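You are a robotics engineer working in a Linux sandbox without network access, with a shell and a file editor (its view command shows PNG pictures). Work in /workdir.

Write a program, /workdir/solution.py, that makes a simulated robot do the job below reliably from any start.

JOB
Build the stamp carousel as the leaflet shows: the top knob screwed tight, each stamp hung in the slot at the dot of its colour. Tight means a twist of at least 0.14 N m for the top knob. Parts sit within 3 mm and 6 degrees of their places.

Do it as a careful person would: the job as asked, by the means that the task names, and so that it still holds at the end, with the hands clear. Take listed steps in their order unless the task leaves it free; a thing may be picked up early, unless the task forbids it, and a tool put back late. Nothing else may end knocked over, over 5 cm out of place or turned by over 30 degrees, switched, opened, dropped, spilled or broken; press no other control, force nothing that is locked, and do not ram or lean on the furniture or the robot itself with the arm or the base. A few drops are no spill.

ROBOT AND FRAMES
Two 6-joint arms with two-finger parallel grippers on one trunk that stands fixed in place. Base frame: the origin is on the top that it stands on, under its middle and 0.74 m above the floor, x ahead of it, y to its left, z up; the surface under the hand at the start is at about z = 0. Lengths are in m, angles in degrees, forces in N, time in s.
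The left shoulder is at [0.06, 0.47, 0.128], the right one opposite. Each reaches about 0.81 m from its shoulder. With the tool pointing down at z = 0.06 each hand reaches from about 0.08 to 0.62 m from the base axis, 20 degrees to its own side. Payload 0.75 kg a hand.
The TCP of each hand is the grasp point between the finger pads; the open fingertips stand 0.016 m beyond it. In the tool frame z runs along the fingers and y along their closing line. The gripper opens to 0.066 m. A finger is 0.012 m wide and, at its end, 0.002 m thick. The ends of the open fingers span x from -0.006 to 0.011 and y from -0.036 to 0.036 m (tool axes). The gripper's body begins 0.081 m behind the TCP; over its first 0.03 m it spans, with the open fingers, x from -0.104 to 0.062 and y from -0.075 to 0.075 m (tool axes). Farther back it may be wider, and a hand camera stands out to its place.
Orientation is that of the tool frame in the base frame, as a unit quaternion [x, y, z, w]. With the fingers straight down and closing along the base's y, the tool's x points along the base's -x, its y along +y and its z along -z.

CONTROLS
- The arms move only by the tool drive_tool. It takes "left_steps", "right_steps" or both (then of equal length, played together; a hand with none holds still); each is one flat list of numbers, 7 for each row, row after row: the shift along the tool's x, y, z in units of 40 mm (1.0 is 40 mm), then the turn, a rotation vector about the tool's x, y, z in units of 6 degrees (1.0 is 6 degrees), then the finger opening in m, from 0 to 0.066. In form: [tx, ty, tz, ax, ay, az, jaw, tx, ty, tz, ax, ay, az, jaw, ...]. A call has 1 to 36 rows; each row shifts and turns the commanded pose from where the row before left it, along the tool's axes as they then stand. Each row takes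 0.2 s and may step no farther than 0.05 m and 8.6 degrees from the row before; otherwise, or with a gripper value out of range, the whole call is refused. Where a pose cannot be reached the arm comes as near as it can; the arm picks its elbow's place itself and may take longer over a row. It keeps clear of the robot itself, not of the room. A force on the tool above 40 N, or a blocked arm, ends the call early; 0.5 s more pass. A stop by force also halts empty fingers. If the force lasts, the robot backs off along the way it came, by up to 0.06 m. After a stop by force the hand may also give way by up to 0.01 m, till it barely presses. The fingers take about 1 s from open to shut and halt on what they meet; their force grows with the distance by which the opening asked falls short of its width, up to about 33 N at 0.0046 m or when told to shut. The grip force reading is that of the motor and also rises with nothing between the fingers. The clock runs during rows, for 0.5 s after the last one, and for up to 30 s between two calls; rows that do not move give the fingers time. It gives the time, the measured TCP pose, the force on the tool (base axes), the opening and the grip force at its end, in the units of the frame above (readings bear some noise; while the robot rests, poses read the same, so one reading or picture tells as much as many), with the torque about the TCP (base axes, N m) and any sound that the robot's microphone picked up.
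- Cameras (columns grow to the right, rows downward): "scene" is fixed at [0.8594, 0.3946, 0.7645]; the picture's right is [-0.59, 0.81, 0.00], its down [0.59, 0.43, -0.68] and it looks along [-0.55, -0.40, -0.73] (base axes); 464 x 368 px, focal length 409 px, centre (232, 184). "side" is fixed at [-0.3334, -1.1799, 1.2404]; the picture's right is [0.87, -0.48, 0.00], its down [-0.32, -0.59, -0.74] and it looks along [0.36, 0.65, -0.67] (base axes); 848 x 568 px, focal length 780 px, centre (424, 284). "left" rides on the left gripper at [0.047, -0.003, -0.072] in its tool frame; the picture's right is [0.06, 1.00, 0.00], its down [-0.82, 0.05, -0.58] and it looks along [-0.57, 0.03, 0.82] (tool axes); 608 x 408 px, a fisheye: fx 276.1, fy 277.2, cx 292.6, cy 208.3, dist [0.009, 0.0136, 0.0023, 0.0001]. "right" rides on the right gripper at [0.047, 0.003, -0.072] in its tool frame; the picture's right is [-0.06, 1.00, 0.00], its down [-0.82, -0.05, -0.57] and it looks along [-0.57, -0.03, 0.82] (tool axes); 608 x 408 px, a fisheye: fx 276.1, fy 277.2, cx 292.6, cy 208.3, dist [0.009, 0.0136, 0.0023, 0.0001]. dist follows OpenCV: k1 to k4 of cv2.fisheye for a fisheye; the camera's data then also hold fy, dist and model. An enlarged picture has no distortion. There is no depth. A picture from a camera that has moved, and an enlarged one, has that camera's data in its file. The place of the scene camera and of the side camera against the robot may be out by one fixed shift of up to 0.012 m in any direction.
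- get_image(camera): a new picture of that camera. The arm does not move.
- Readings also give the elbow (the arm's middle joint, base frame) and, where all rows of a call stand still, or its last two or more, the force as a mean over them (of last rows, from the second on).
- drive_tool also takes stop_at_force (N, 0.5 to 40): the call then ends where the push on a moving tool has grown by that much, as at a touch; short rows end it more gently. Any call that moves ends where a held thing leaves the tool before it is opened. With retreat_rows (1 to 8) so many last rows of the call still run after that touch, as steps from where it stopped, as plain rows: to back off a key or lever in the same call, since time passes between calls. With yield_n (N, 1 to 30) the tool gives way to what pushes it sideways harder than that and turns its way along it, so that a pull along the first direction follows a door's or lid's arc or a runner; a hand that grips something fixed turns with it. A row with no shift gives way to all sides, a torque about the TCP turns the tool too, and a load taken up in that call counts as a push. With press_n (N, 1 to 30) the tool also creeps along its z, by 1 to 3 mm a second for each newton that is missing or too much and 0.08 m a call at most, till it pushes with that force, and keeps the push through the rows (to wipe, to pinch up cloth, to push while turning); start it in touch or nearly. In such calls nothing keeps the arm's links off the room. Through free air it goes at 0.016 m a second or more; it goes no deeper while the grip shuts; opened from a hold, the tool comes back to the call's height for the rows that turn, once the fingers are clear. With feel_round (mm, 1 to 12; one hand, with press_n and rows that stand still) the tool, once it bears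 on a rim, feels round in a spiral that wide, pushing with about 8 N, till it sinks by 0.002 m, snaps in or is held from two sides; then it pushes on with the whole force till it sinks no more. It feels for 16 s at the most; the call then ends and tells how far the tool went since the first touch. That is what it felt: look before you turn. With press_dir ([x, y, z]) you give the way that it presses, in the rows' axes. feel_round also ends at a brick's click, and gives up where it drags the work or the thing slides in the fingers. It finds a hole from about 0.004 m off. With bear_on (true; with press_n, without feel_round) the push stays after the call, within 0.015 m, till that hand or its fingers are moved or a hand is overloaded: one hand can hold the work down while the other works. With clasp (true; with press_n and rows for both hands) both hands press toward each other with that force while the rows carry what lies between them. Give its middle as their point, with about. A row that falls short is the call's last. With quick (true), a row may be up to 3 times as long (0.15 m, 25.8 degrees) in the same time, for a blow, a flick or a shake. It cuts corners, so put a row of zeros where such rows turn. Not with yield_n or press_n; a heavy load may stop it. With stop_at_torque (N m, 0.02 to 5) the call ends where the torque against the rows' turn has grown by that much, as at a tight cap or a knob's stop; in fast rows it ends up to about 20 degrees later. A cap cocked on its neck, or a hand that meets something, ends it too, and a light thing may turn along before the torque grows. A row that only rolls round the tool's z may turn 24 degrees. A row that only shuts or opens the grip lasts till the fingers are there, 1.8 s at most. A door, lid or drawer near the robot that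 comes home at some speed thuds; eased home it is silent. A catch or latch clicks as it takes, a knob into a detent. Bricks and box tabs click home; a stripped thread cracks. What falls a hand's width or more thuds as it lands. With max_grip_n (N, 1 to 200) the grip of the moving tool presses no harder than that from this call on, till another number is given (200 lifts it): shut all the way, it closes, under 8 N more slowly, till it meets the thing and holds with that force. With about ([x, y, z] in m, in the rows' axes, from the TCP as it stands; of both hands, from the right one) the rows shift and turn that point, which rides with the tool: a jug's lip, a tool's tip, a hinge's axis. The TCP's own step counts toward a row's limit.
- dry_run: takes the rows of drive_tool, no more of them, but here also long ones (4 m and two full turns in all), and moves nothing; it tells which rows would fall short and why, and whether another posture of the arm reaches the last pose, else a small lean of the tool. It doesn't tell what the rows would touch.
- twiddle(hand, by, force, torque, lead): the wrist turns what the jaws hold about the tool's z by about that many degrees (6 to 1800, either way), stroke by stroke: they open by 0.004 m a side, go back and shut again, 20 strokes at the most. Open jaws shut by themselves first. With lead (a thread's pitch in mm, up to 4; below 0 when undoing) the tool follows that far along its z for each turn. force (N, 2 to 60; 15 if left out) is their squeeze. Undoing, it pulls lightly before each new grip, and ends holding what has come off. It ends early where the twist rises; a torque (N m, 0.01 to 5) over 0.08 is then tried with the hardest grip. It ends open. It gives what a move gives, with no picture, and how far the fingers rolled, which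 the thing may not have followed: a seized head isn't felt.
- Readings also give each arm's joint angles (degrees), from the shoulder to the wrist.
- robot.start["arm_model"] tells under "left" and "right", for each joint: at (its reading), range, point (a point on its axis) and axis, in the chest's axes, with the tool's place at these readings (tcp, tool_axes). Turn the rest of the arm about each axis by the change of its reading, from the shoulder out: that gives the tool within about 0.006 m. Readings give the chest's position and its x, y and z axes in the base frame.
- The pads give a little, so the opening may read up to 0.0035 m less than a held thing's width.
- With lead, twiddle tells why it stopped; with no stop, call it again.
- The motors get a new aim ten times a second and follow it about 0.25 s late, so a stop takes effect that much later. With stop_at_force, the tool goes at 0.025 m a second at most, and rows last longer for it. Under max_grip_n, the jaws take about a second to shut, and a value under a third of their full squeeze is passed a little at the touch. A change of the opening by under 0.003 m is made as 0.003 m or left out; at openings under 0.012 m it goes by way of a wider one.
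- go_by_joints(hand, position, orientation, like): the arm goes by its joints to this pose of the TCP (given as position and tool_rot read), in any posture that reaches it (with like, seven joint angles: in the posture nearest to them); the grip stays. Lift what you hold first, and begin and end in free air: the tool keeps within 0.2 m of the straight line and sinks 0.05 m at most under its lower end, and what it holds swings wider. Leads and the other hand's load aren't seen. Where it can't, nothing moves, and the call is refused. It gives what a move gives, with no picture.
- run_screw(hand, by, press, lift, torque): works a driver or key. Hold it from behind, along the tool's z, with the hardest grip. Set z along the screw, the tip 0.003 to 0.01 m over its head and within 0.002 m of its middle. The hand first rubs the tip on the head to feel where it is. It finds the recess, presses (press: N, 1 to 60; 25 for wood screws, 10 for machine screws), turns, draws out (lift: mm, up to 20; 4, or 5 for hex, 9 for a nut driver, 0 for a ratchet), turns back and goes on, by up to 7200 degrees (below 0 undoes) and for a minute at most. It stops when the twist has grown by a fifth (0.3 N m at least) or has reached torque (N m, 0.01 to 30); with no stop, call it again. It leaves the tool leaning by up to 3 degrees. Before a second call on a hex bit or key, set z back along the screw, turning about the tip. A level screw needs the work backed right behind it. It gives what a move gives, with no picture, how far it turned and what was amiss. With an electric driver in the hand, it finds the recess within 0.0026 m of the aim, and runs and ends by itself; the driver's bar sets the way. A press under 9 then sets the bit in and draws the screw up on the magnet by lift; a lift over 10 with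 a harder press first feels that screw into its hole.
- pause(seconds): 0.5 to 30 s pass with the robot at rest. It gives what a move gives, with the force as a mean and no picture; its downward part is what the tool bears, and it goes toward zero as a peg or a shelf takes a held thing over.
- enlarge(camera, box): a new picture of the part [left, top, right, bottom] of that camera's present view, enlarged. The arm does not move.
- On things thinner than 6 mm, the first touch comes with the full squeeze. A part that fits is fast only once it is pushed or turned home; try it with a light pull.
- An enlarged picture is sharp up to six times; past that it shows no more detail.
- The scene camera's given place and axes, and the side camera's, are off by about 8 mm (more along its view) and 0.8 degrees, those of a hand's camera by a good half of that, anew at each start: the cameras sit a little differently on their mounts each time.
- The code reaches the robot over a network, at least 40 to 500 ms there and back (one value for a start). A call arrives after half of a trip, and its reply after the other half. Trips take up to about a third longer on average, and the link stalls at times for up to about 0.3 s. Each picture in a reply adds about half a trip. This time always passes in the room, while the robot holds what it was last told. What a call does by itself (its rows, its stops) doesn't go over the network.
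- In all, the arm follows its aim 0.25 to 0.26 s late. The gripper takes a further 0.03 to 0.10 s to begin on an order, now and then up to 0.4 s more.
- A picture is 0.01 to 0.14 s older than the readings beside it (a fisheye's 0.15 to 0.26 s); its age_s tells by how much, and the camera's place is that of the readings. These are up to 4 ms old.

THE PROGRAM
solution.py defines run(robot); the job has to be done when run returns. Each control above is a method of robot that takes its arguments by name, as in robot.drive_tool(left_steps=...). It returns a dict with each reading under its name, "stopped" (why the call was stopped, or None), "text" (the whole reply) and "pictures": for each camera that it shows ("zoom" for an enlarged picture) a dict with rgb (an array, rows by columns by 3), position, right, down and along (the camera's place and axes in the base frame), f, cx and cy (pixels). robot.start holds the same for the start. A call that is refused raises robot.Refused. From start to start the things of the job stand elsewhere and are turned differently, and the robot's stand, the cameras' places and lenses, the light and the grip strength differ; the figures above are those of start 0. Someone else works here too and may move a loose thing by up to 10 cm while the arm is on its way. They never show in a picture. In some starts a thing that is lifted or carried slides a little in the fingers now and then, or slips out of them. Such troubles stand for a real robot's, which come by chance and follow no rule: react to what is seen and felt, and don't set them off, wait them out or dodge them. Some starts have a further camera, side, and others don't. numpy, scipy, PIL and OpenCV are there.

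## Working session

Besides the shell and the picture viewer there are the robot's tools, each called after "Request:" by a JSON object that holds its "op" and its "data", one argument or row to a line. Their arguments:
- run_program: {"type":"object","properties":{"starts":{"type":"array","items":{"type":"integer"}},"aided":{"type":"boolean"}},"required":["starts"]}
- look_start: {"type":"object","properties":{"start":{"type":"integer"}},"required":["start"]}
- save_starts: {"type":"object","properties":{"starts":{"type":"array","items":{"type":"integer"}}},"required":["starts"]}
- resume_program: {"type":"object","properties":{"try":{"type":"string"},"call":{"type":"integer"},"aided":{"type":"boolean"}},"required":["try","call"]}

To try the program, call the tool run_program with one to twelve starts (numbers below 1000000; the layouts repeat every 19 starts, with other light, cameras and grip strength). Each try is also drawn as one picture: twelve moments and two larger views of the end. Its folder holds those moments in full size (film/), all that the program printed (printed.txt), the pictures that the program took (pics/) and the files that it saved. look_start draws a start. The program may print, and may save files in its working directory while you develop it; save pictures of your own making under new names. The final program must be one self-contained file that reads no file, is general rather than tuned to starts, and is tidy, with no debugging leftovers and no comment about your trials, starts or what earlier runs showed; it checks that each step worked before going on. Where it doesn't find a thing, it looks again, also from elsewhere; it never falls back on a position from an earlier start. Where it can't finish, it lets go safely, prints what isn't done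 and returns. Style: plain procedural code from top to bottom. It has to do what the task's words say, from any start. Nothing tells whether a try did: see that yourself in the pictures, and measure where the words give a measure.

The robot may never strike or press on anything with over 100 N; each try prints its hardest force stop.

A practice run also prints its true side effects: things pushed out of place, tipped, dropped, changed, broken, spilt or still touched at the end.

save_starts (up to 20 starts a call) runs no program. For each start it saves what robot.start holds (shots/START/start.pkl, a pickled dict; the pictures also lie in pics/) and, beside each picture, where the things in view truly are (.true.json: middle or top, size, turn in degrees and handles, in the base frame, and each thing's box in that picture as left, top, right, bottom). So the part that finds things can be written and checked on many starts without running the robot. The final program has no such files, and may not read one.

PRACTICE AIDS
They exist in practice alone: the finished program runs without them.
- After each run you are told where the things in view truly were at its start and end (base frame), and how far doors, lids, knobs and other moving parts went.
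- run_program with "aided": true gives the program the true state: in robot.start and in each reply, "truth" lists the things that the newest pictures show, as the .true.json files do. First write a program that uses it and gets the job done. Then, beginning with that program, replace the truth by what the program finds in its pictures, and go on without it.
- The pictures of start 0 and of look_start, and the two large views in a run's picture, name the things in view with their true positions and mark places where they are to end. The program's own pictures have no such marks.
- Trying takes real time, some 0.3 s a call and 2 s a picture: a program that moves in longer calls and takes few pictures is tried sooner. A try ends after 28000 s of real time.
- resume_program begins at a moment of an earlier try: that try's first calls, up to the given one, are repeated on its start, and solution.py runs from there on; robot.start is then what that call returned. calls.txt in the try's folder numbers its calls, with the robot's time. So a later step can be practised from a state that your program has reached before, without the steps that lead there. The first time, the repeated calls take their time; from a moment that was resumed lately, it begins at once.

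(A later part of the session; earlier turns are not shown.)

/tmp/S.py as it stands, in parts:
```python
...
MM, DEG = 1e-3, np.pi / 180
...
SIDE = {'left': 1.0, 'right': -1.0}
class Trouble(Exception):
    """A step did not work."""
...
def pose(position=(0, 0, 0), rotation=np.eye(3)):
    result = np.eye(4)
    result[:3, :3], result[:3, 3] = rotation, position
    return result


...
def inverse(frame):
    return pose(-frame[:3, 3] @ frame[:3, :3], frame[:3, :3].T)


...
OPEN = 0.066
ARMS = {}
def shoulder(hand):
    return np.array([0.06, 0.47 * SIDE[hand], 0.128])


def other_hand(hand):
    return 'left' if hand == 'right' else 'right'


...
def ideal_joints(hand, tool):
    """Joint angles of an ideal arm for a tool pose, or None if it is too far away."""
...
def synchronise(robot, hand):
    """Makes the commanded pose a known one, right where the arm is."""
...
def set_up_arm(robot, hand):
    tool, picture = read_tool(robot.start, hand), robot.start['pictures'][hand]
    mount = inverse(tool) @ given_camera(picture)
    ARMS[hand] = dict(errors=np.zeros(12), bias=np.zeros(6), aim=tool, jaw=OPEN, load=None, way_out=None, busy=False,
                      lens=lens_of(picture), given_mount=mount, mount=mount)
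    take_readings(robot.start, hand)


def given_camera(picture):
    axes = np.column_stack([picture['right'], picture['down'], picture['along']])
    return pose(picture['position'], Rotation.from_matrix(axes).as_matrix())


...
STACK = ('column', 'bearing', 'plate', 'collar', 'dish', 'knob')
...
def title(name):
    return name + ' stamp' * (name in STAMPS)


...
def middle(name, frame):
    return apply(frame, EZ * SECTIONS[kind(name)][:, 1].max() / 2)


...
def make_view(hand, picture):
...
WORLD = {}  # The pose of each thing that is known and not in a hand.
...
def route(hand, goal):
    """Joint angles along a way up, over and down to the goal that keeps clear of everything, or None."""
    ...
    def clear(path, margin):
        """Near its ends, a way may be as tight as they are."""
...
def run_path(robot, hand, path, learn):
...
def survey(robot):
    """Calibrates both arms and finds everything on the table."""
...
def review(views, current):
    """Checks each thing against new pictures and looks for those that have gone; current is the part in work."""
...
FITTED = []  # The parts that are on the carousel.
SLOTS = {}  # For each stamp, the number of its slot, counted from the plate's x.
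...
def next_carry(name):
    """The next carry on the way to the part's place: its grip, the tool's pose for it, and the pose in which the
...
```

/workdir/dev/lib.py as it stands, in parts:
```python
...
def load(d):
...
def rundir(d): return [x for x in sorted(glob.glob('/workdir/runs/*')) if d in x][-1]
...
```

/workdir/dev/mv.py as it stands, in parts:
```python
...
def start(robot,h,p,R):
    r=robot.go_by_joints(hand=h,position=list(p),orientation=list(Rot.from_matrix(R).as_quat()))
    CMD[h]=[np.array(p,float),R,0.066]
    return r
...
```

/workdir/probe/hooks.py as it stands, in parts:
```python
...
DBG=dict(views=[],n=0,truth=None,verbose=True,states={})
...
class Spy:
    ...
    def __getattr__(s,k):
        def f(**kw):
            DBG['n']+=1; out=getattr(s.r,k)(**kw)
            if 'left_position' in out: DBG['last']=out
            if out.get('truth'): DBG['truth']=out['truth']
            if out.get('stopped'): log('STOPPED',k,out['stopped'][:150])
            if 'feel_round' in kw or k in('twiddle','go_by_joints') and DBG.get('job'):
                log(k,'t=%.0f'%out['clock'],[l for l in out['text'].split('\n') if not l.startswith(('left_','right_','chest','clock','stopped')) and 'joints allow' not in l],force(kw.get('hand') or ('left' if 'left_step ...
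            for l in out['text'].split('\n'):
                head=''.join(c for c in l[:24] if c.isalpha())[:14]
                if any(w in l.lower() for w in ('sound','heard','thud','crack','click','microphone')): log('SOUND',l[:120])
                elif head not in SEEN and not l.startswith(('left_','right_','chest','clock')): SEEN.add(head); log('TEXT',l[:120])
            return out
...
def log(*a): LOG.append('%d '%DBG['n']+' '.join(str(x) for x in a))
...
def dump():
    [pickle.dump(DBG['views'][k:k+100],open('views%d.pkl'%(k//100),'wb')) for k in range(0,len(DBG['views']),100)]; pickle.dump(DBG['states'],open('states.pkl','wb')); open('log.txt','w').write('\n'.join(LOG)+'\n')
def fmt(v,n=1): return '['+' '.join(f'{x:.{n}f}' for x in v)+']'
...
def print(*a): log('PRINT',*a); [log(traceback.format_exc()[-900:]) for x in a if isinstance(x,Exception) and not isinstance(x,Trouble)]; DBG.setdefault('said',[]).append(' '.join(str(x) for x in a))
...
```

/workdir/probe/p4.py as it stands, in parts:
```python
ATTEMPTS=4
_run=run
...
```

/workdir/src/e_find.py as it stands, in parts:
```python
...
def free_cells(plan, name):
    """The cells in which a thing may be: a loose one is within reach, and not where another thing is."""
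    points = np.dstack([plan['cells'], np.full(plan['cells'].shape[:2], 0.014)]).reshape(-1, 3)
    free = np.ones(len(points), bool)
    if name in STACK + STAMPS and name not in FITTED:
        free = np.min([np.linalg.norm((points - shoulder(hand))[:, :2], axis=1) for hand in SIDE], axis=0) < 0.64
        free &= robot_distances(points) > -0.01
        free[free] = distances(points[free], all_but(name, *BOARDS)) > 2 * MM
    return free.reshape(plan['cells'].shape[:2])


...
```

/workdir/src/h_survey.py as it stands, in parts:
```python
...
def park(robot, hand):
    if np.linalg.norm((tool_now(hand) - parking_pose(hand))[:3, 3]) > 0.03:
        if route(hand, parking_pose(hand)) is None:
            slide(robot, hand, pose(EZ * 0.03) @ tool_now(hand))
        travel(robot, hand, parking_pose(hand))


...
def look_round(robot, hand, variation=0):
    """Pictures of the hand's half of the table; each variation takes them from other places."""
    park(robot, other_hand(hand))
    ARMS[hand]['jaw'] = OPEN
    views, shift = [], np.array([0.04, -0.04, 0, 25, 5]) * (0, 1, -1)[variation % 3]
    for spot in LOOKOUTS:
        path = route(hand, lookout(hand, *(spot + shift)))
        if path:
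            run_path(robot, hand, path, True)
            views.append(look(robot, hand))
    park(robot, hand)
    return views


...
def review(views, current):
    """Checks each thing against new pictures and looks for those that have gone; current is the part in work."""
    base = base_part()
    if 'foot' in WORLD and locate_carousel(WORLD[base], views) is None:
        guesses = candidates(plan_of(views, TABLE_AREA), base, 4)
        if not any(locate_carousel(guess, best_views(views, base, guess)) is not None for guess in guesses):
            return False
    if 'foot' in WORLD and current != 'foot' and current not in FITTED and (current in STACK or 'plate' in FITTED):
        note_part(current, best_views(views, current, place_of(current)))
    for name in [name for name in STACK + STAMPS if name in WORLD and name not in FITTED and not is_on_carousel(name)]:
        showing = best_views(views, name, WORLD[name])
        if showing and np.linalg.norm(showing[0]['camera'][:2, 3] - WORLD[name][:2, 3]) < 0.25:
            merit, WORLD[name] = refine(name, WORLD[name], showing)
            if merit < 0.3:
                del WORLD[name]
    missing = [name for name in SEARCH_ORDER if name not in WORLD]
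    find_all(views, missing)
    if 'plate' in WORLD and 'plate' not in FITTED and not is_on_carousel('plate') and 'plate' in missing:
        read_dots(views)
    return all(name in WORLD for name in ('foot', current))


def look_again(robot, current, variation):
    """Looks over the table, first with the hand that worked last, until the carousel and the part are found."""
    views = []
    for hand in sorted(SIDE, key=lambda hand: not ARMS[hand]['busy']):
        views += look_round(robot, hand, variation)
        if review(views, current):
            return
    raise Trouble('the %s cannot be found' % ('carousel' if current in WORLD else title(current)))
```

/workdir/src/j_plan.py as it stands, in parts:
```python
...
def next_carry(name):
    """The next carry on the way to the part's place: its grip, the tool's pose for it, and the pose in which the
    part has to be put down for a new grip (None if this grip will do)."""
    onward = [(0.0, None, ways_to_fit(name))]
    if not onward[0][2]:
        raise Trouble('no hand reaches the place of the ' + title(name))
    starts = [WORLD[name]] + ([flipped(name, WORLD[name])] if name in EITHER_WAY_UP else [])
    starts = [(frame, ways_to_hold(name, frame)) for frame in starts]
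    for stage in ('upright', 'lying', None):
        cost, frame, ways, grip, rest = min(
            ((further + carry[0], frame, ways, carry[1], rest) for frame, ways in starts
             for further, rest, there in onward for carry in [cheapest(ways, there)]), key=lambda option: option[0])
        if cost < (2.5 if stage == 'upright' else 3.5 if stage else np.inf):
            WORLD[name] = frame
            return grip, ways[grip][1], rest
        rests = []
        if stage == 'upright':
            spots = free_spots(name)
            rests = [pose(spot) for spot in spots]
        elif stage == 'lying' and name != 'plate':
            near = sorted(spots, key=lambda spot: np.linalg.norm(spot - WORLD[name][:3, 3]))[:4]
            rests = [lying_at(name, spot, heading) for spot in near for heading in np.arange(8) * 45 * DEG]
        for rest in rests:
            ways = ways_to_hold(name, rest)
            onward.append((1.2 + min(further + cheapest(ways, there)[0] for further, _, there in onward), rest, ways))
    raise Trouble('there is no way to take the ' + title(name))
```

View /tmp/a.png

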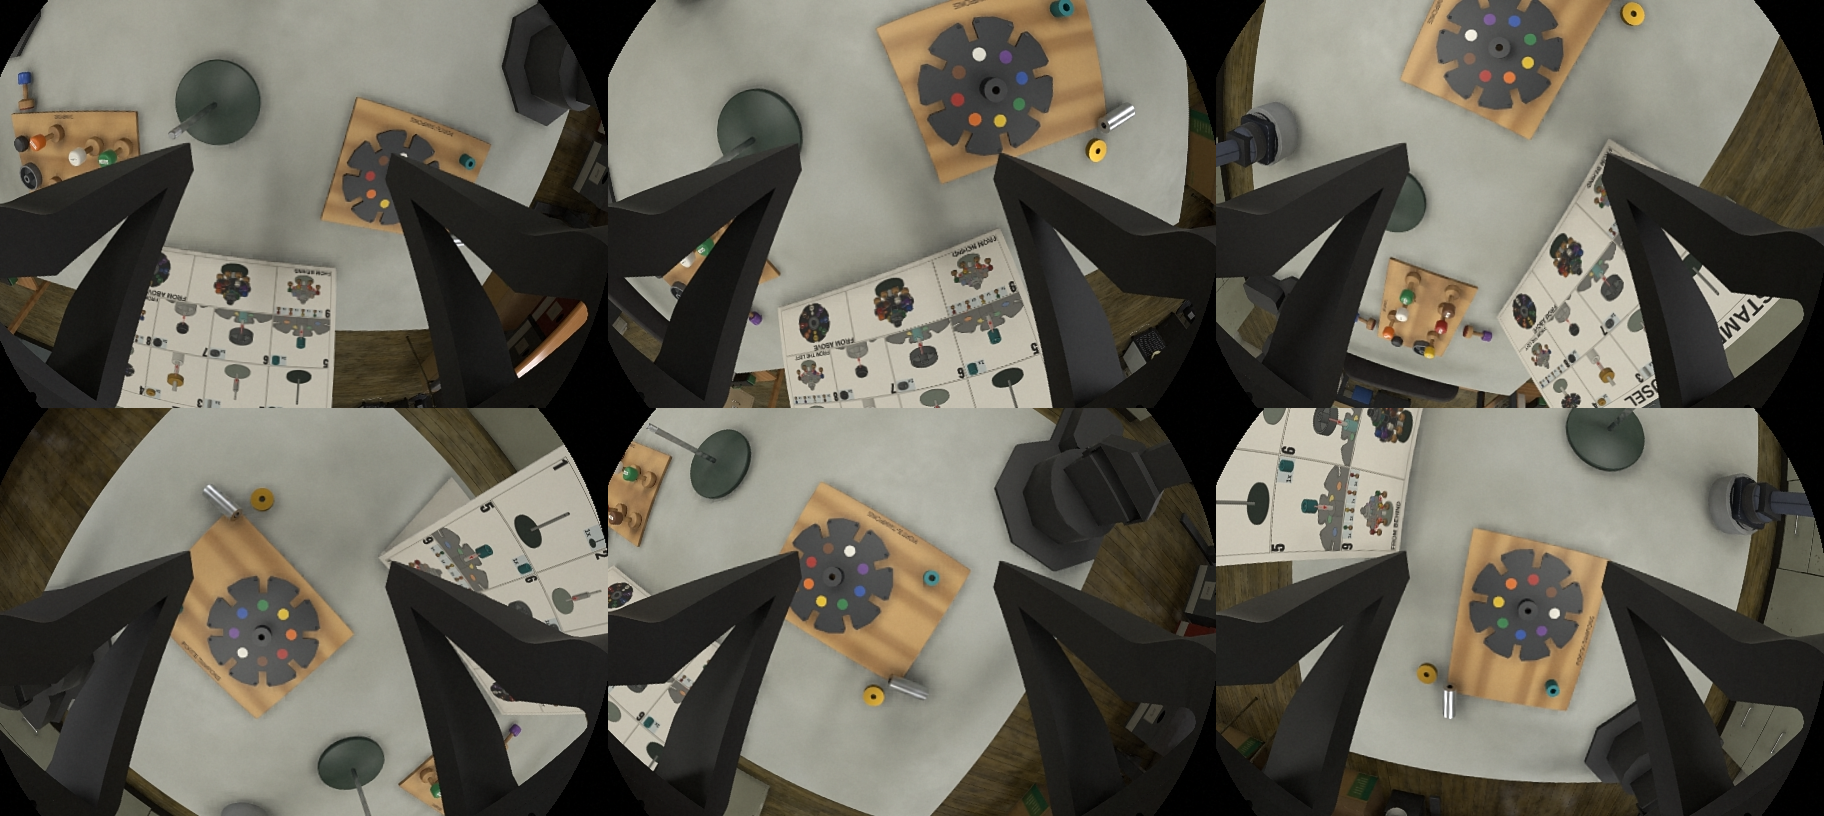

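```bash
cd /workdir && cat runs/039_start228/pics/083_left.json | head -c 900; echo; cat runs/039_start228/pics/069_zoom.json | head -c 900; du -sh runs/039_start228 runs/039_start234; df -h . | tail -1
```

```text
{"position": [0.1664, 0.0406, 0.3848], "right": [-0.1224, 0.9924, -0.0078], "down": [0.8379, 0.1076, 0.5351], "along": [0.5319, 0.059, -0.8448], "f": 276.1, "cx": 292.6, "cy": 208.3, "fy": 277.2, "dist": [0.009, 0.0136, 0.0023, 0.0001], "model": "fisheye", "age_s": 0.202}
{"position": [0.3112, 0.3248, 0.1682], "right": [-0.0551, 0.9983, -0.0179], "down": [0.426, 0.0397, 0.9039], "along": [0.9031, 0.0421, -0.4274], "f": 810.5, "cx": 280.8, "cy": 747.5, "age_s": 0.203}25M	runs/039_start228
117M	runs/039_start234
/dev/vda        252G  5.0G   77G   7% /
```

```bash
cd /workdir && cat > dev/rep.py <<'E'
"""offline replay of an unaided run's fisheye pictures"""
from dev.lib import *
import json,os
def pic(f):
    d=json.load(open(f[:-4]+'.json')); d['rgb']=cv2.imread(f)[...,::-1]; return d
def fish(run,a,b):
    return [(int(f.split('/')[-1].split('_')[0]),f.split('_')[-1][:-4],f) for f in sorted(glob.glob(rundir(run)+'/pics/*.png')) if f.split('_')[-1][:-4] in SIDE and a<=int(f.split('/')[-1].split('_')[0])<=b]
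def view(h,f,width=OPEN):
    p=pic(f); ARMS[h]['q']=ideal_joints(h,given_camera(p)@inverse(ARMS[h]['given_mount'])); ARMS[h]['width']=width; return make_view(h,p)
def surveyed(run):
    n=run.split('start')[1]; c=f'/tmp/sv_{run}.pkl'
    if os.path.exists(c):
        a,w,s=pickle.load(open(c,'rb')); ARMS.update(a); WORLD.clear(); WORLD.update(w); SLOTS.update(s); return
    class R: start=pickle.load(open(f'/workdir/shots/{n}/start.pkl','rb'))
    for h in SIDE: set_up_arm(R,h)
    fs=fish(run,1,99)
    S.look_round=lambda r,h,v=0:[view(h,f) for _,hh,f in [x for x in fs if x[1]==h][:7]]
    S.survey(None); pickle.dump((ARMS,WORLD,SLOTS),open(c,'wb'))
E
cat > t81.py <<'E'
from dev.rep import *
run='039_start228'; surveyed(run); print({n:(middle(n,f)/MM).round() for n,f in WORLD.items() if n in STACK})
WORLD['foot']=pose((.243,-.045,0)); del WORLD['column']
o=S.refine
def rf(n,g,v):
    r=o(n,g,v)
    if n=='column': print('  refine',middle(n,g)/MM,g[:3,2],'->',round(r[0],2),middle(n,r[1])/MM,r[1][:3,2],len(v))
    return r
S.refine=rf
for a,b in ((83,96),(100,115),(119,133),(137,150),(154,168)):
    vs=[view(h,f) for _,h,f in fish(run,a,b)]
    print(a,len(vs),review(vs,'column'),middle('column',WORLD['column'])/MM,WORLD['column'][:3,2])
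    try: print(next_carry('column')[0])
    except Trouble as e: print(e)
E
time python t81.py
```

```text
{'plate': array([319., 227.,  20.]), 'dish': array([ 383., -440.,   18.]), 'knob': array([ 313., -439.,   19.]), 'collar': array([261., 344.,  19.]), 'bearing': array([456., 353.,   5.]), 'column': array([412., 336.,  38.])}
  refine [ 192. -328.   34.] [0. 0. 1.] -> -0.02 [ 189.17 -327.76   30.  ] [-0.  0.  1.] 1
  refine [ 298. -386.   34.] [0. 0. 1.] -> -0.11 [ 296.85 -382.87   38.06] [-0.  0.  1.] 2
  refine [ 360. -386.   34.] [0. 0. 1.] -> -0.21 [ 362.98 -383.52   38.  ] [-0.  0.  1.] 2
  refine [ 152. -346.   34.] [0. 0. 1.] -> 0.24 [ 150.15 -349.4    30.02] [ 0. -0.  1.] 1
  refine [ 212. -342.   34.] [0. 0. 1.] -> -0.13 [ 211.9  -342.38   30.06] [-0. -0.  1.] 1
  refine [ 128. -392.   13.] [-0.67  0.74  0.  ] -> 0.45 [ 129.06 -392.51   11.02] [-0.72  0.69 -0.  ] 1
  refine [420. 394.  13.] [-0.1   0.99  0.  ] -> 0.44 [419.87 394.93  11.1 ] [-0.14  0.99 -0.  ] 4
  refine [ 114. -374.   13.] [-0.67  0.74  0.  ] -> 0.34 [ 113.78 -368.47   11.02] [-0.6  0.8 -0. ] 1
  refine [502. 140.  13.] [0.1  0.99 0.  ] -> 0.06 [502.1  138.76  11.05] [ 0.01  1.   -0.  ] 5
  refine [ 350. -152.   13.] [-0.98  0.21  0.  ] -> 0.1 [ 348.31 -146.93   11.03] [-0.99  0.12  0.  ] 3
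83 6 True [ 129.06 -392.51   11.02] [-0.72  0.69 -0.  ]
there is no way to take the column
100 7 True [ 129.06 -392.51   11.02] [-0.72  0.69 -0.  ]
there is no way to take the column
119 7 True [ 129.06 -392.51   11.02] [-0.72  0.69 -0.  ]
there is no way to take the column
137 6 True [ 129.06 -392.51   11.02] [-0.72  0.69 -0.  ]
there is no way to take the column
154 7 True [ 129.06 -392.51   11.02] [-0.72  0.69 -0.  ]
there is no way to take the column
real	2m13.614s
user	2m13.860s
sys	0m0.732s
```

```bash
cd /workdir && grep -n -B14 -A6 "PRINT.*carousel has moved" runs/038_start225/log.txt | cut -c1-170; grep -l "no free way" runs/03[78]*/log.txt; grep -c "carousel has moved" runs/03[4-8]*/log.txt | grep -v ":0"
```

```text
486-586   refine yellow q 0.95 [-0.2 -0.2 -1.0] [0.3 -0.9 0.0]
487-587   slide r [472 -344 91] short [6.1 8.4 6.3][-0.0 -0.3 -1.9] [-0 -1 3] w39.9 g0
488-588   refine yellow q 0.88 [-0.3 0.0 -0.3] [-0.0 0.0 0.0]
489-589   slide r [472 -344 75] short [3.6 5.2 2.0][0.2 -0.2 -1.2] [-7 -2 1] w39.9 g0
490-590   slide r [472 -344 67] short [1.8 2.3 0.6][0.1 -0.1 -0.6] [-6 -2 1] w39.9 g0
491-591   slide r [472 -344 67] short [1.8 1.0 0.6][-0.2 -0.2 -0.4] [-7 -2 0] w39.9 g0
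492-592   slide r [472 -344 67] short [1.8 1.7 1.1][0.0 -0.4 -0.4] [-8 -2 -1] w39.9 g0
493-593   slide r [472 -344 67] short [0.2 0.3 1.0][0.2 0.3 -0.3] [-7 -2 0] w39.9 g0
494-594   jaw 0 [-7 -3 -0] w22.3 g24
495-595   slide r [472 -344 91] short [1.0 0.3 3.7][0.1 -0.4 0.3] [2 0 -6] w22.3 g24
496-596   load yellow [0.3 0.5 -0.3][-0.6 -0.1 0.0] True sup 0.85
497-596  turn yellow yellow @-126 +40
498-598   load yellow [0.1 -0.0 -0.3][0.0 -0.0 0.0] True sup 0.82
499-599   carousel [0.1 0.6 0.5] tilt[0.2 0.1] yaw 0.1 sup 0.85
500:599 PRINT Trying again: the carousel has moved
501-600   load yellow [0.0 -0.0 0.0][0.0 0.0 -0.0] True sup 0.82
502-602   load yellow [-0.1 -0.0 0.2][0.0 0.0 -0.0] True sup 0.80
503-603   slide r [141 -181 70] short [-4.3 8.4 1.3][-0.4 0.1 0.3] [-1 -3 2] w22.3 g24
504-604   slide r [141 -181 64] short [-4.7 6.4 -1.3][-0.3 0.4 -0.2] [-2 -8 9] w22.3 g24
505-605   jaw 40 [0 -4 2] w40.3 g0
506-606   slide r [144 -187 124] short [-1.9 7.8 1.8][0.3 -0.1 -0.3] [-0 0 -6] w40.3 g0
runs/037_start194/log.txt
runs/037_start204/log.txt
runs/037_start208/log.txt
runs/038_start225/log.txt:1
```

View /workdir/runs/039_start234/film.png

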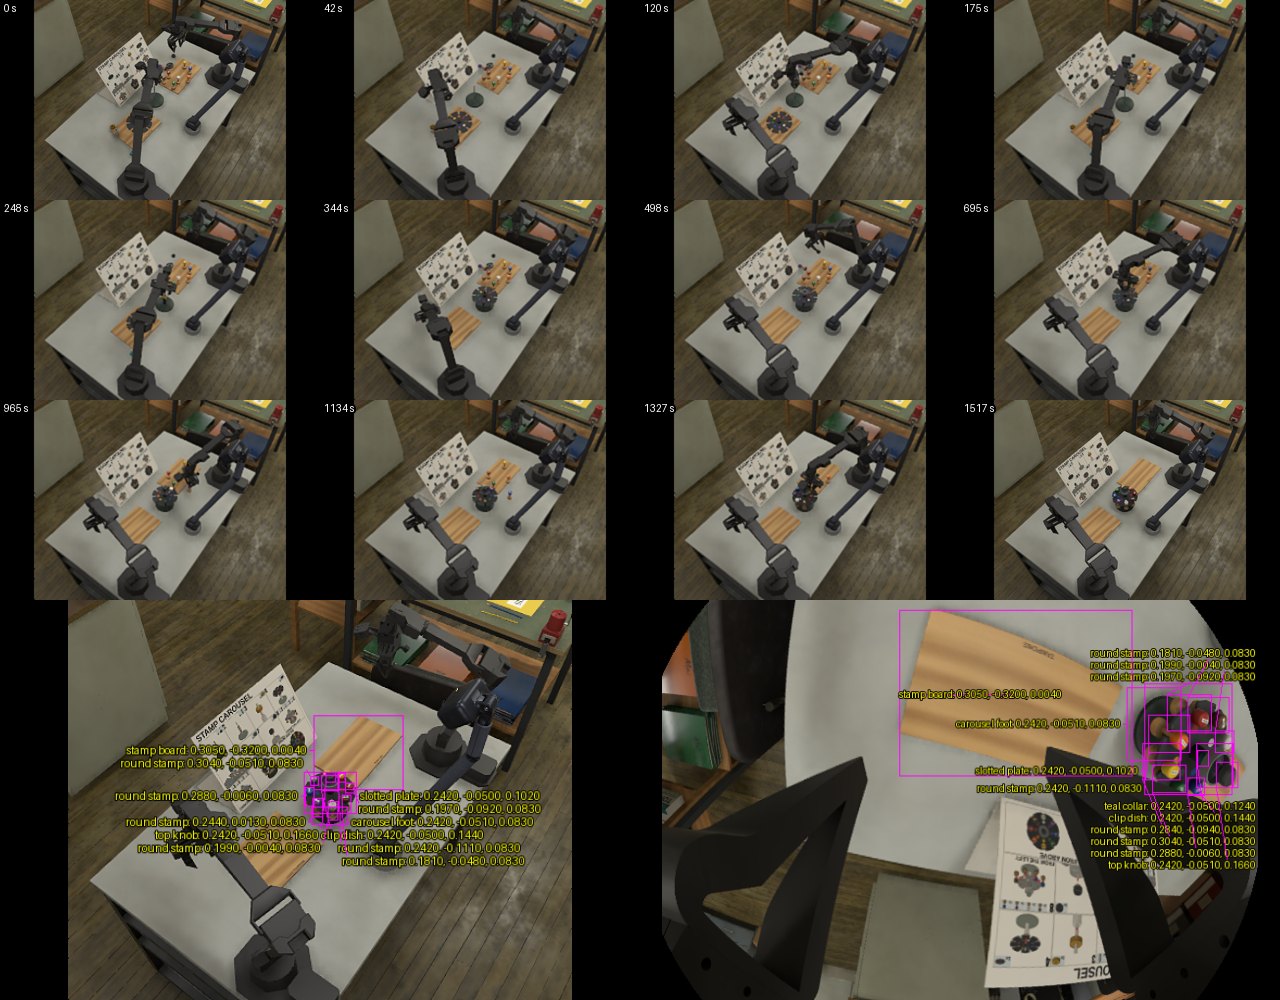

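```bash
cd /workdir && grep -n "slide r\|=====\|STOPPED\|go_by\|PRINT\|DROP" runs/038_start225/log.txt | awk '{print}' | cut -c1-110 | awk '/=====|STOPPED|go_by|PRINT|DROP/{print; n=0; next} {n++; if(n<=1) print}' | tail -70; python - <<'E'
import pickle,numpy as np,glob
np.set_printoptions(precision=2,suppress=True,linewidth=200)
for d in sorted(glob.glob('/workdir/runs/03[78]*/states.pkl')):
    st=pickle.load(open(d,'rb'))
    print(d.split('/')[-2],[' '.join('%.1f'%np.abs(np.degrees(v[0][h]['bias'])).max() for k,v in sorted(st.items())) for h in ('left','right')])
E
```

```text
5:38 ===== column t=84 cpu=86 wall=484
41:79 ===== bearing t=188 cpu=92 wall=602
52:89 DROPPING bearing [357 386 40]
56:92 PRINT Trying again: dropped bearing
93:147 ===== plate t=320 cpu=101 wall=757
104:157 DROPPING plate [257 255 43]
108:160 PRINT Trying again: dropped plate
134:203 ===== collar t=437 cpu=113 wall=896
153:228 STOPPED drive_tool stopped in row 3 (left hand): it sank and bears again, or is held from two sides; t
157:229 go_by_joints t=487 [] [1 -5 -2] w17.4 g24
163:234 PRINT The collar is not in its place yet.
167:250 ===== dish t=538 cpu=121 wall=1037
170:253   slide r [341 -341 52] short [-1.8 -1.1 -0.0][-0.0 0.2 -0.0] [2 1 3] w66.0 g0
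187:275 STOPPED drive_tool stopped in row 3 (right hand): it sank and bears again, or is held from two sides; 
191:276 go_by_joints t=591 [] [3 8 2] w48.7 g23
194:279   slide r [220 -24 214] short [2.1 3.1 -1.0][0.3 -0.0 0.2] [-3 -11 -5] w65.7 g0
197:281 ===== knob t=596 cpu=124 wall=1143
200:284   slide r [317 -405 88] short [1.2 0.4 1.1][0.1 -0.2 0.4] [-5 -2 -2] w45.6 g0
282:370 STOPPED drive_tool stopped in row 9 (right hand): the torque grew by the amount asked; the commanded p
283:371 go_by_joints t=794 [] [-2 -4 -4] w26.8 g24
288:375   slide r [220 -26 175] short [0.7 -0.1 -1.8][-0.3 0.0 -0.1] [-2 -6 -1] w45.8 g0
299:384 ===== brown t=814 cpu=128 wall=1643
302:388   slide r [357 -138 98] short [-5.4 -7.0 -2.4][-0.3 0.6 -1.3] [0 1 3] w39.6 g0
335:422 ===== white t=878 cpu=131 wall=1785
338:425   slide r [276 -196 99] short [-6.5 -4.1 -0.4][0.1 0.1 0.0] [1 1 3] w40.4 g0
361:448 ===== purple t=915 cpu=133 wall=1871
364:451   slide r [358 -255 98] short [-7.4 -6.3 0.4][-0.2 -0.2 0.1] [0 0 4] w40.1 g0
373:459 DROPPING purple [354 -258 42]
375:461   slide r [358 -256 137] short [0.1 0.2 0.7][0.2 -0.0 -0.0] [1 0 -5] w29.3 g0
377:462 PRINT Trying again: dropped purple
379:464   slide r [357 -255 167] short [0.4 0.5 1.6][0.1 -0.1 -0.2] [1 0 -4] w40.0 g0
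413:510 ===== blue t=1035 cpu=146 wall=2060
416:513   slide r [278 -313 98] short [-8.4 -3.5 1.8][-0.2 0.0 -0.1] [1 -0 3] w40.1 g0
440:537 ===== green t=1077 cpu=148 wall=2141
443:540   slide r [278 -143 98] short [-2.6 -3.6 -1.9][-0.0 0.2 0.1] [1 1 4] w40.1 g0
467:564 ===== yellow t=1123 cpu=151 wall=2236
470:567   slide r [498 -290 42] short [-1.2 -11.5 4.6][0.9 -0.5 -0.4] [18 7 -2] w40.1 g0
500:599 PRINT Trying again: the carousel has moved
503:603   slide r [141 -181 70] short [-4.3 8.4 1.3][-0.4 0.1 0.3] [-1 -3 2] w22.3 g24
535:647 ===== orange t=1288 cpu=161 wall=2462
538:650   slide r [238 -255 98] short [-6.0 -3.7 0.3][-0.3 0.1 0.1] [1 1 4] w40.1 g0
562:674 ===== red t=1330 cpu=163 wall=2558
565:677   slide r [357 -196 98] short [-3.5 -7.0 -0.6][0.1 0.0 0.2] [-0 1 3] w40.1 g0
606:712 ===== white t=1385 cpu=167 wall=2632
622:730 ===== purple t=1405 cpu=169 wall=2667
638:748 ===== blue t=1426 cpu=170 wall=2711
667:775 PRINT The carousel is built.
668:775 ===== end t=1469 cpu=174 wall=2765
037_start191 ['0.4 0.4 0.2 0.5 0.3 0.1 0.1 0.1 0.1 0.1 0.1 0.1 0.1 0.1 0.1 0.2 0.4 0.2', '0.3 0.3 0.3 0.3 0.3 0.4 0.2 0.3 0.3 0.2 0.2 0.2 0.3 0.3 0.5 0.5 0.5 0.4']
037_start194 ['0.2 0.2 0.5 0.8', '0.2 0.1 0.1 0.1']
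037_start195 ['0.2 0.2 0.4 0.5 0.4 0.3 0.3 0.3 0.3 0.3 0.3 0.3 0.3 0.3 0.4 0.6 0.9', '0.1 0.1 0.1 0.1 0.1 0.2 0.5 0.2 0.3 0.4 0.5 0.6 0.6 0.7 0.5 0.5 0.4']
037_start199 ['0.3 0.2 0.4 0.5 0.3 0.2 0.2 0.2 0.2 0.2 0.2 0.2 0.2 0.2 0.1 0.4 0.3', '0.2 0.2 0.2 0.2 0.2 0.4 0.4 0.1 0.1 0.1 0.2 0.2 0.4 0.4 0.4 0.4 0.4']
037_start200 ['0.1 0.2 0.2 0.3 0.2 0.3 0.3 0.3 0.3 0.3 0.3 0.3 0.3 0.3 0.4 0.4 0.4 0.4', '0.2 0.2 0.2 0.2 0.2 0.5 0.3 0.4 0.3 0.2 0.5 0.4 0.4 0.5 0.5 0.5 0.5 0.5']
037_start202 ['0.2 0.5 0.4 0.3 0.3 0.2 0.2 0.2 0.2 0.2 0.2 0.2 0.2 0.2 0.6 0.2', '0.4 0.4 0.4 0.4 0.4 0.6 0.1 0.1 0.3 0.3 0.3 0.2 0.2 0.2 0.2 0.2']
037_start204 ['0.3 0.2 0.5 0.3', '0.2 0.3 0.3 0.3']
037_start205 ['0.2 0.3 0.4 0.5 0.3 0.2 0.2 0.2 0.2 0.2 0.2 0.2 0.2 0.2 0.5 0.6', '0.2 0.2 0.2 0.2 0.2 0.4 0.2 0.2 0.2 0.4 0.6 0.6 0.7 0.7 0.6 0.7']
037_start207 ['0.3 0.5 0.3 0.5 0.7 0.5 0.5 0.5 0.5 0.5 0.5 0.5 0.5 0.5 0.3 0.6 0.5 0.5', '0.2 0.2 0.2 0.2 0.2 0.1 0.2 0.3 0.2 0.2 0.1 0.2 0.1 0.1 0.4 0.4 0.4 0.3']
037_start208 ['0.1 0.3 0.4 1.2', '0.2 0.4 0.4 0.4']
038_start209 ['0.2 0.4 0.4 0.3 0.3 0.1 0.1 0.1 0.1 0.1 0.1 0.1 0.1 0.1 0.3 0.3 0.2', '0.2 0.1 0.1 0.1 0.1 0.3 0.6 0.2 0.2 0.3 0.2 0.1 0.2 0.2 0.1 0.1 0.3']
038_start211 ['0.2 0.4 0.2 0.2 0.2 0.1 0.1 0.1 0.1 0.1 0.1 0.1 0.1 0.1 0.5 0.7 0.8', '0.3 0.3 0.2 0.2 0.2 0.5 0.9 0.2 0.2 0.3 0.5 0.2 0.4 0.3 0.4 0.4 0.5']
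038_start213 ['0.1 0.5 0.4 0.5 0.3 0.2 0.2 0.2 0.2 0.2 0.2 0.2 0.2 0.2 0.3 0.6 0.3', '0.3 0.3 0.3 0.3 0.3 0.3 0.5 0.2 0.3 0.5 0.3 0.5 0.4 0.4 0.6 0.6 0.5']
038_start215 ['0.2 0.3 0.4 0.3 0.5 0.3 0.3 0.3 0.3 0.3 0.3 0.3 0.3 0.3 0.3 0.3', '0.1 0.2 0.2 0.2 0.2 0.4 0.6 0.2 0.2 0.2 0.2 0.4 0.1 0.2 0.2 0.3']
038_start216 ['0.2 0.3 0.6 0.6 0.3 0.2 0.2 0.2 0.2 0.2 0.2 0.2 0.2 0.2 0.6 0.9 1.0 0.8', '0.1 0.1 0.1 0.1 0.1 0.3 0.2 0.1 0.2 0.2 0.5 0.5 0.7 0.6 0.8 0.8 1.0 0.9']
038_start220 ['0.2 0.4 0.3 0.5 0.3 0.2 0.2 0.2 0.2 0.2 0.2 0.2 0.2 0.2 0.1 0.6 0.3', '0.2 0.3 0.3 0.3 0.3 0.5 0.3 0.4 0.4 0.3 0.3 0.4 0.3 0.4 0.2 0.2 0.2']
038_start222 ['0.1 0.3 0.6 0.7 0.4 0.3 0.3 0.3 0.3 0.3 0.3 0.3 0.3 0.3 0.8 0.8 0.8', '0.2 0.2 0.2 0.2 0.2 0.5 0.2 0.3 0.2 0.2 0.3 0.2 0.1 0.2 0.3 0.3 0.4']
038_start223 ['0.2 0.5 0.5 0.8 0.4 0.2 0.2 0.2 0.2 0.2 0.2 0.2 0.2 0.2 0.4 0.5 0.9', '0.3 0.3 0.3 0.3 0.3 0.9 0.3 0.3 0.1 0.2 0.3 0.2 0.3 0.2 0.4 0.4 0.6']
038_start225 ['0.1 0.3 0.4 0.5 0.2 0.2 0.2 0.2 0.2 0.2 0.2 0.2 0.2 0.2 0.7 1.2 1.2 0.9', '0.2 0.2 0.2 0.2 0.2 0.5 1.2 3.4 3.7 3.6 3.9 3.4 3.8 4.0 3.5 3.5 3.5 3.6']
038_start227 ['0.1 0.4 0.4 0.6 0.5 0.2 0.2 0.2 0.2 0.2 0.2 0.2 0.2 0.2 0.5 0.5 0.4 0.2', '0.2 0.2 0.2 0.2 0.2 0.5 0.5 0.2 0.3 0.2 0.2 0.4 0.3 0.3 0.3 0.3 0.3 0.6']
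```

```bash
cd /workdir && sed -n 272,312p runs/038_start225/log.txt | cut -c1-200; sed -n 368,384p runs/038_start225/calls.txt; echo; for r in 229 230 234; do echo $r; grep -B1 go_by runs/039_start$r/calls.txt | tr '\n' ';' | cut -c1-900; echo; done
```

```text
360   roll -279 q6 -139 tz -0.02 [0 0 -1] w46.4 g0
361   knob [220.6 -26.7 156.7] sup 0.70 [([0.217, -0.026, 0.167], 0, 159.0)] [([0.217, -0.026, 0.083], 0, -91.0)]
362   jaw 0 [1 2 -0] w27.4 g24
363   slide r [220 -26 172] short [-0.0 -0.0 -3.1][-0.3 0.2 0.1] [2 6 8] w27.4 g24
364   roll 279 q6 139 tz 0.07 [-2 -4 1] w27.4 g24
365   jaw 46 [-1 -2 -1] w46.4 g0
366   roll -280 q6 -140 tz 0.02 [0 -1 0] w46.4 g0
367   knob [220.3 -26.6 155.6] sup 0.70 [([0.217, -0.026, 0.166], 0, -118.0)] [([0.217, -0.026, 0.083], 0, -91.0)]
368   jaw 0 [-0 -0 1] w26.7 g24
369   slide r [220 -26 171] short [0.0 0.2 -2.6][0.1 -0.0 0.0] [2 4 10] w26.7 g24
370 STOPPED drive_tool stopped in row 9 (right hand): the torque grew by the amount asked; the commanded pose is now the measured one
371 go_by_joints t=794 [] [-2 -4 -4] w26.8 g24
371   roll 280 q6 -82 tz -0.18 [-2 -4 -4] w26.8 g24
372   jaw 46 [-1 -4 -2] w45.8 g0
373   roll -58 q6 -139 tz -0.01 [-1 -3 -2] w45.8 g0
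374   knob [220.3 -26.3 155.4] sup 0.69 [([0.217, -0.026, 0.166], 0, -175.0)] [([0.217, -0.026, 0.083], 0, -91.0)]
375   slide r [220 -26 175] short [0.7 -0.1 -1.8][-0.3 0.0 -0.1] [-2 -6 -1] w45.8 g0
376   jaw 0 [-3 -7 0] w27.7 g24
377   slide r [219 -27 175] short [-0.1 -0.2 -2.9][-0.4 0.2 0.0] [-1 3 14] w27.7 g24
378   roll 5 q6 -136 tz 0.16 [-1 -3 6] w27.6 g24
379   roll 5 q6 -132 tz 0.26 [-0 1 8] w27.6 g23
380   roll 5 q6 -126 tz 0.27 [2 4 11] w27.6 g24
381   roll 5 q6 -122 tz 0.43 [2 5 12] w27.6 g24
382 TEXT right hand out of reach, approached as far as the arm can: row 1 (row 1: the arm can't take that pose from this posture;
382   jaw 46 [-1 -4 -2] w45.6 g0
383   slide r [219 -27 237] short [1.2 0.7 5.4][-0.5 0.2 -3.0] [-1 -4 -6] w45.6 g0
384   carousel [0.4 -0.2 1.2] tilt[-0.2 -0.1] yaw -1.7 sup 0.93
384 ===== brown t=814 cpu=128 wall=1643
384  carry brown ('right', 'stamp') lean 0 from [355 -141 40] [-0.00 0.00 1.00] rest None
387   refine brown q 0.91 [-0.6 -0.2 0.1] [0.0 0.0 0.0]
388   slide r [357 -138 98] short [-5.4 -7.0 -2.4][-0.3 0.6 -1.3] [0 1 3] w39.6 g0
389   refine brown q 0.86 [-0.3 0.1 -0.1] [-0.0 0.0 -0.0]
390   slide r [356 -138 82] short [-3.1 -4.4 -4.4][-0.8 0.5 -0.8] [4 5 1] w39.6 g0
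391   slide r [356 -138 74] short [-3.3 -2.1 0.3][-0.1 0.4 -0.4] [1 1 3] w39.6 g0
392   slide r [356 -138 74] short [-1.6 -2.2 1.2][-0.1 -0.1 -0.2] [7 8 -2] w39.6 g0
393   slide r [356 -138 74] short [-1.3 -1.8 1.6][-0.1 -0.1 -0.2] [6 6 -2] w39.6 g0
394   slide r [356 -138 74] short [-0.9 -1.4 2.1][0.0 -0.2 -0.2] [7 8 -4] w39.6 g0
395   jaw 0 [6 7 -0] w22.4 g24
396   slide r [356 -139 97] short [1.2 2.0 2.0][0.6 -0.4 0.0] [1 1 -5] w22.4 g24
397   load brown [-2.1 0.1 -0.9][-0.1 -0.1 -0.0] True sup 0.71
397  turn brown red @-137 +50
368 788.7 s drive_tool
369 790.0 s drive_tool
370 793.2 s drive_tool
371 794.1 s go_by_joints
372 796.4 s drive_tool
373 797.7 s drive_tool
374 797.8 s enlarge
375 799.2 s drive_tool
376 800.9 s drive_tool
377 802.1 s drive_tool
378 804.0 s drive_tool
379 805.9 s drive_tool
380 807.7 s drive_tool
381 809.6 s drive_tool
382 811.6 s drive_tool
383 813.5 s drive_tool
384 813.7 s get_image

229
1 1.2 s drive_tool;2 1.9 s go_by_joints;3 3.1 s drive_tool;4 3.9 s go_by_joints;--;73 168.7 s drive_tool;74 169.5 s go_by_joints;--;78 185.1 s drive_tool;79 185.9 s go_by_joints;--;109 237.1 s drive_tool;110 237.9 s go_by_joints;--;169 326.2 s drive_tool;170 327.0 s go_by_joints;--;200 387.6 s drive_tool;201 388.4 s go_by_joints;--;288 574.5 s drive_tool;289 575.2 s go_by_joints;

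230
1 1.3 s drive_tool;2 2.2 s go_by_joints;3 3.6 s drive_tool;4 4.6 s go_by_joints;--;91 245.9 s drive_tool;92 246.9 s go_by_joints;--;134 329.3 s drive_tool;135 330.3 s go_by_joints;--;187 418.8 s drive_tool;188 419.8 s go_by_joints;--;232 505.8 s drive_tool;233 506.8 s go_by_joints;--;264 562.9 s drive_tool;265 563.9 s go_by_joints;--;348 763.2 s drive_tool;349 764.2 s go_by_joints;

234
1 1.2 s drive_tool;2 2.1 s go_by_joints;3 3.4 s drive_tool;4 4.3 s go_by_joints;--;76 186.5 s drive_tool;77 187.4 s go_by_joints;--;218 442.0 s drive_tool;219 442.9 s go_by_joints;--;355 737.5 s drive_tool;356 738.4 s go_by_joints;
```

```bash
cd /workdir && for r in 229 230 234; do echo $r; awk '{c=substr($4,1,2); s=(c=="dr"?".":c=="en"?"z":c=="ge"?"I":"J"); if($1%50==0) printf "[%d]",$1; printf "%s",s}' runs/039_start$r/calls.txt; echo; done; grep -l "out of reach" runs/03[4-8]*/log.txt; grep -h "out of reach" runs/03[4-8]*/log.txt | cut -c1-150
```

```text
229
.J.J...I.I.I.I.I..I.I..I.I.I.I.I..I.I..I.I.......[50].I.z.z....z.z.z.z...z.z.Jz.z.Jz.z..Iz.z.z....z.z.z[100].z....z.z.Jz.z..Iz.I.I....I.z.z.I......I.I.I..I.z.[150]z.....z.z.z.z...z.z.Jz..Iz..z.z.....z.z.z.z....z.z[200].Jz..Iz.z.z....z.z.z.z......z...z.....z.....z.....[250]z.....z.............z......z......z....J..z......I[300].z.z.....z.zI...zI.zI...Iz.z.z....z.zI...zI.zI...I[350]z.z.z....z.zI...zI.zI...Iz.z.z....zz.z......I.I.I.[400]I..I.I..z.z....zz.z......I.I.I.I.I..I.I..z.z....z.[450].zI...zI.zI...Iz.z.z....z.zI...zI.zI...Iz.z.z....z[500]..z......z.z....z..z.....z.z....z.zI...zI.zI...Iz.[550]z.z....z.zI...zI.zI...Iz.z.z....z.zI..zI.zI...Iz.z[600]..z.z.z....zI.zI...Iz.z.z....zI.zI...Iz.z.z....zI.[650]zI...Iz.z..z.
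230
.J.J...I.I.I.I.I..I.I..I.I.I.I.I..I.I..I.I.......[50].I..z.z....z..z.....z.z....z.z.z.z....z.z.Jz.z..Iz[100]..z.z.....z..z.z.z......z......z.z.Jz.z..Iz.I.I...[150].I.z.z.I......I......I.....I......I.I.JI..I.z.z...[200].z.z.z.z....z......z.....z...z.z.Jz..Iz..z.z....z.[250]z.z.z......z.z.Jz..Iz.z.z....z.z.z.z...z...z......[300]...z......z.......z......z.....z.....z......z....J[350]..z.....I..z.z....z.zI...zI.zI...Iz.z.z....z.zI...[400]zI.zI...Iz.z.z....z.zI...zI.zI...Iz.z.z....zz.z...[450]...I.I.I.I..I.I..z.z....z.zI...zI.zI...Iz.z.z....z[500].zI...zI.zI...Iz.z.z....z.zI...zI.zI...Iz.z.z....z[550].zI...zI.zI...Iz.z.z....z.zI..zI.zI...Iz.z..z.z.z.[600].....zI.zI.zI.zI....Iz.z.z.....zI.zI...Iz.z..z.
234
.J.J...I.I.I.I.I..I.I..I.I.I.I.I..I.I..I.I.......[50].I..z.z....z.z.z.z.....z.z.Jz.z..Iz.z.z....z.z.z.z[100]......z.z.z..Iz.I.I.....I.z.z.I......I.I.I..I.z.z.[150]....z..z.....z.z....z.z.z.z.....z.z.z..Iz..z.z....[200]z.z.z.z....z...z.z.Jz..Iz..z.z....z.z......z.z....[250]z.z.....z.z......z.z.z.z......z...z...z.......z...[300]....z.........z.....z.....z........z...........z..[350]......J..z.............I..z.z.....z..zI...zI.zI...[400]Iz.z.z.......z.zI...zI.zI...Iz.z.z.......z.z......[450]z.z....z.z.....z.z.......z.zIz.z......I.I.I.I..I.I[500]..z.z.......z.zI...zI.zI...Iz.z.z.......z.zIz.z...[550]...I.I.I.I..I.I..z.z.....z.zI...zI...Iz.z.z......z[600].zI...zI.zI...Iz.z.z.......z.zIz.z......I.I.I.I..I[650].I..z.z.....z.zI...zI.zI...Iz.z.z.......z.zIz.z...[700]...I.I.I.I..I.I..z.z......z.zI...zI...Iz.z.z......[750].z.zI..zI.zI.zI.zI....Iz.z..z.
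runs/038_start225/log.txt
382 TEXT right hand out of reach, approached as far as the arm can: row 1 (row 1: the arm can't take that pose from this posture;
```

```bash
cd /workdir && (timeout 550 python kin.py 1 1,2,3,4 > /tmp/k1.txt & timeout 550 python kin.py 2 1,2,3,4 > /tmp/k2.txt; wait; cat /tmp/k1.txt /tmp/k2.txt)
```

```text
1 1 t=678 calls=286 cpu=36 [22.45 -2.05] collar:l-55>U50,29 yellow:r125>L43,-40 yellow:r55>U29,-34 !The carousel is built.
1 2 t=701 calls=292 cpu=37 [22.54 -1.83] collar:l-55>U50,29 yellow:r125>L43,-40 yellow:r55>U29,-34 !The carousel is built.
1 3 t=691 calls=287 cpu=37 [22.6  -1.89] collar:l-55>U50,29 yellow:r125>L43,-40 yellow:r55>U29,-34 !The carousel is built.
1 4 t=704 calls=298 cpu=36 [22.54 -1.93] collar:l-55>U50,29 yellow:r125>L43,-40 yellow:r55>U29,-34 !The carousel is built.Traceback (most recent call last):
  File "/workdir/kin.py", line 34, in <module>
    S.without=lambda v,n,o=S.without: o(v,n) if 'clear' in v else v; S.fit=lambda name,g,*a: jig(g,.15,.1); S.edge_support=lambda *a:(.9,1); S.quality=lambda *a:.9; S.evidence=lambda *a:1
                           ^^^^^^^^^
AttributeError: module 'S' has no attribute 'without'
```

```bash
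cd /workdir && cat > e.py <<'E'
from dev.ed import *
sub('e_find.py','''    """The cells in which a thing may be: a loose one is within reach, and not where another thing is."""''',
'''    """The cells in which to seek a thing: a loose one within reach of a hand that looked, and not inside another."""''')
sub('e_find.py','''        free = np.min([np.linalg.norm((points - shoulder(hand))[:, :2], axis=1) for hand in SIDE], axis=0) < 0.64
''','''        hands = {view['hand'] for view in plan['views']}
        free = np.min([np.linalg.norm((points - shoulder(hand))[:, :2], axis=1) for hand in hands], axis=0) < 0.64
''')
sub('h_survey.py','''    """Looks over the table, first with the hand that worked last, until the carousel and the part are found."""
    views = []
    for hand in sorted(SIDE, key=lambda hand: not ARMS[hand]['busy']):
        views += look_round(robot, hand, variation)
        if review(views, current):
            return
    raise Trouble(''','''    """Seeks the carousel and the part with the hand that worked last and, unless that does at once, with both."""
    hand = max(SIDE, key=lambda hand: ARMS[hand]['busy'])
    views = look_round(robot, hand, variation)
    if variation < 2 and review(views, current):
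        return
    if not review(views + look_round(robot, other_hand(hand), variation), current):
        raise Trouble(''')
sub('j_plan.py','''    raise Trouble('there is no way to take the ' + title(name))''','''    del WORLD[name]
    raise Trouble('there is no way to take the %s where it seems to be' % title(name))''')
sub('k_handle.py','''    park(robot, other_hand(hand))
    arm.update(part=part''','''    park(robot, other_hand(hand))
    synchronise(robot, hand)
    arm.update(part=part''')
E
python e.py && grep -h -B2 "left the tool" runs/0[23]*/log.txt | cut -c1-130; grep -n "not in the fingers" runs/0[23]*/log.txt | head; cat >> probe/hooks.py <<'E'
_travel=travel
def travel(robot,hand,goal):
    p=route(hand,goal)
    if p is None: log('NOROUTE',fmt(goal[:3,3]/MM,0)); pickle.dump((ARMS,WORLD,FITTED,SLOTS,hand,goal),open('fail%d.pkl'%DBG['n'],'wb'))
    run_path(robot,hand,p,True)
E
sed -i "s/elif head not in SEEN and/elif (head not in SEEN or 'out of reach' in l) and/" probe/hooks.py; sed -i 's/^ATTEMPTS=4/ATTEMPTS=5/' probe/p4.py; python mk.py p4; python kin.py 2 1
```

```text
542   slide r [200 -163 49] short [0.4 0.6 1.2][0.4 -0.3 -0.5] [1 1 -6] w22.1 g34
543   load blue [-0.1 0.2 0.3][0.0 0.1 -1.3] True sup 0.90
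544 STOPPED drive_tool stopped in row 8 (right hand): the held thing left the tool; the commanded pose is now the measured one
--
57   slide l [282 320 74] short [0.3 -1.2 -0.5][-0.1 0.0 0.4] [-0 -1 3] w37.5 g0
58   jaw 0 [0 -0 3] w19.9 g31
59 STOPPED drive_tool stopped in row 6 (left hand): the held thing left the tool; the commanded pose is now the measured one
59 TEXT stopped in row 6 (left hand): the held thing left the tool; the commanded pose is now the measured one
59 PRINT Trying again: stopped in row 6 (left hand): the held thing left the tool; the commanded pose is now the measured one
--
148   slide l [341 220 35] short [0.3 0.9 -0.7][0.1 0.1 -0.0] [1 2 4] w42.1 g0
149   jaw 0 [-1 -0 4] w23.2 g33
150 STOPPED drive_tool stopped in row 6 (left hand): the held thing left the tool; the commanded pose is now the measured one
150 TEXT stopped in row 6 (left hand): the held thing left the tool; the commanded pose is now the measured one
150 PRINT Trying again: stopped in row 6 (left hand): the held thing left the tool; the commanded pose is now the measured one
--
173   slide l [340 220 35] short [0.1 0.4 -1.0][-0.0 -0.0 -0.1] [0 -1 4] w41.6 g0
174   jaw 0 [1 -0 3] w23.5 g33
175 STOPPED drive_tool stopped in row 6 (left hand): the held thing left the tool; the commanded pose is now the measured one
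175 PRINT Trying again: stopped in row 6 (left hand): the held thing left the tool; the commanded pose is now the measured one
2 1 t=648 calls=282 cpu=20 [22.84 -3.98] !The carousel is built.
```

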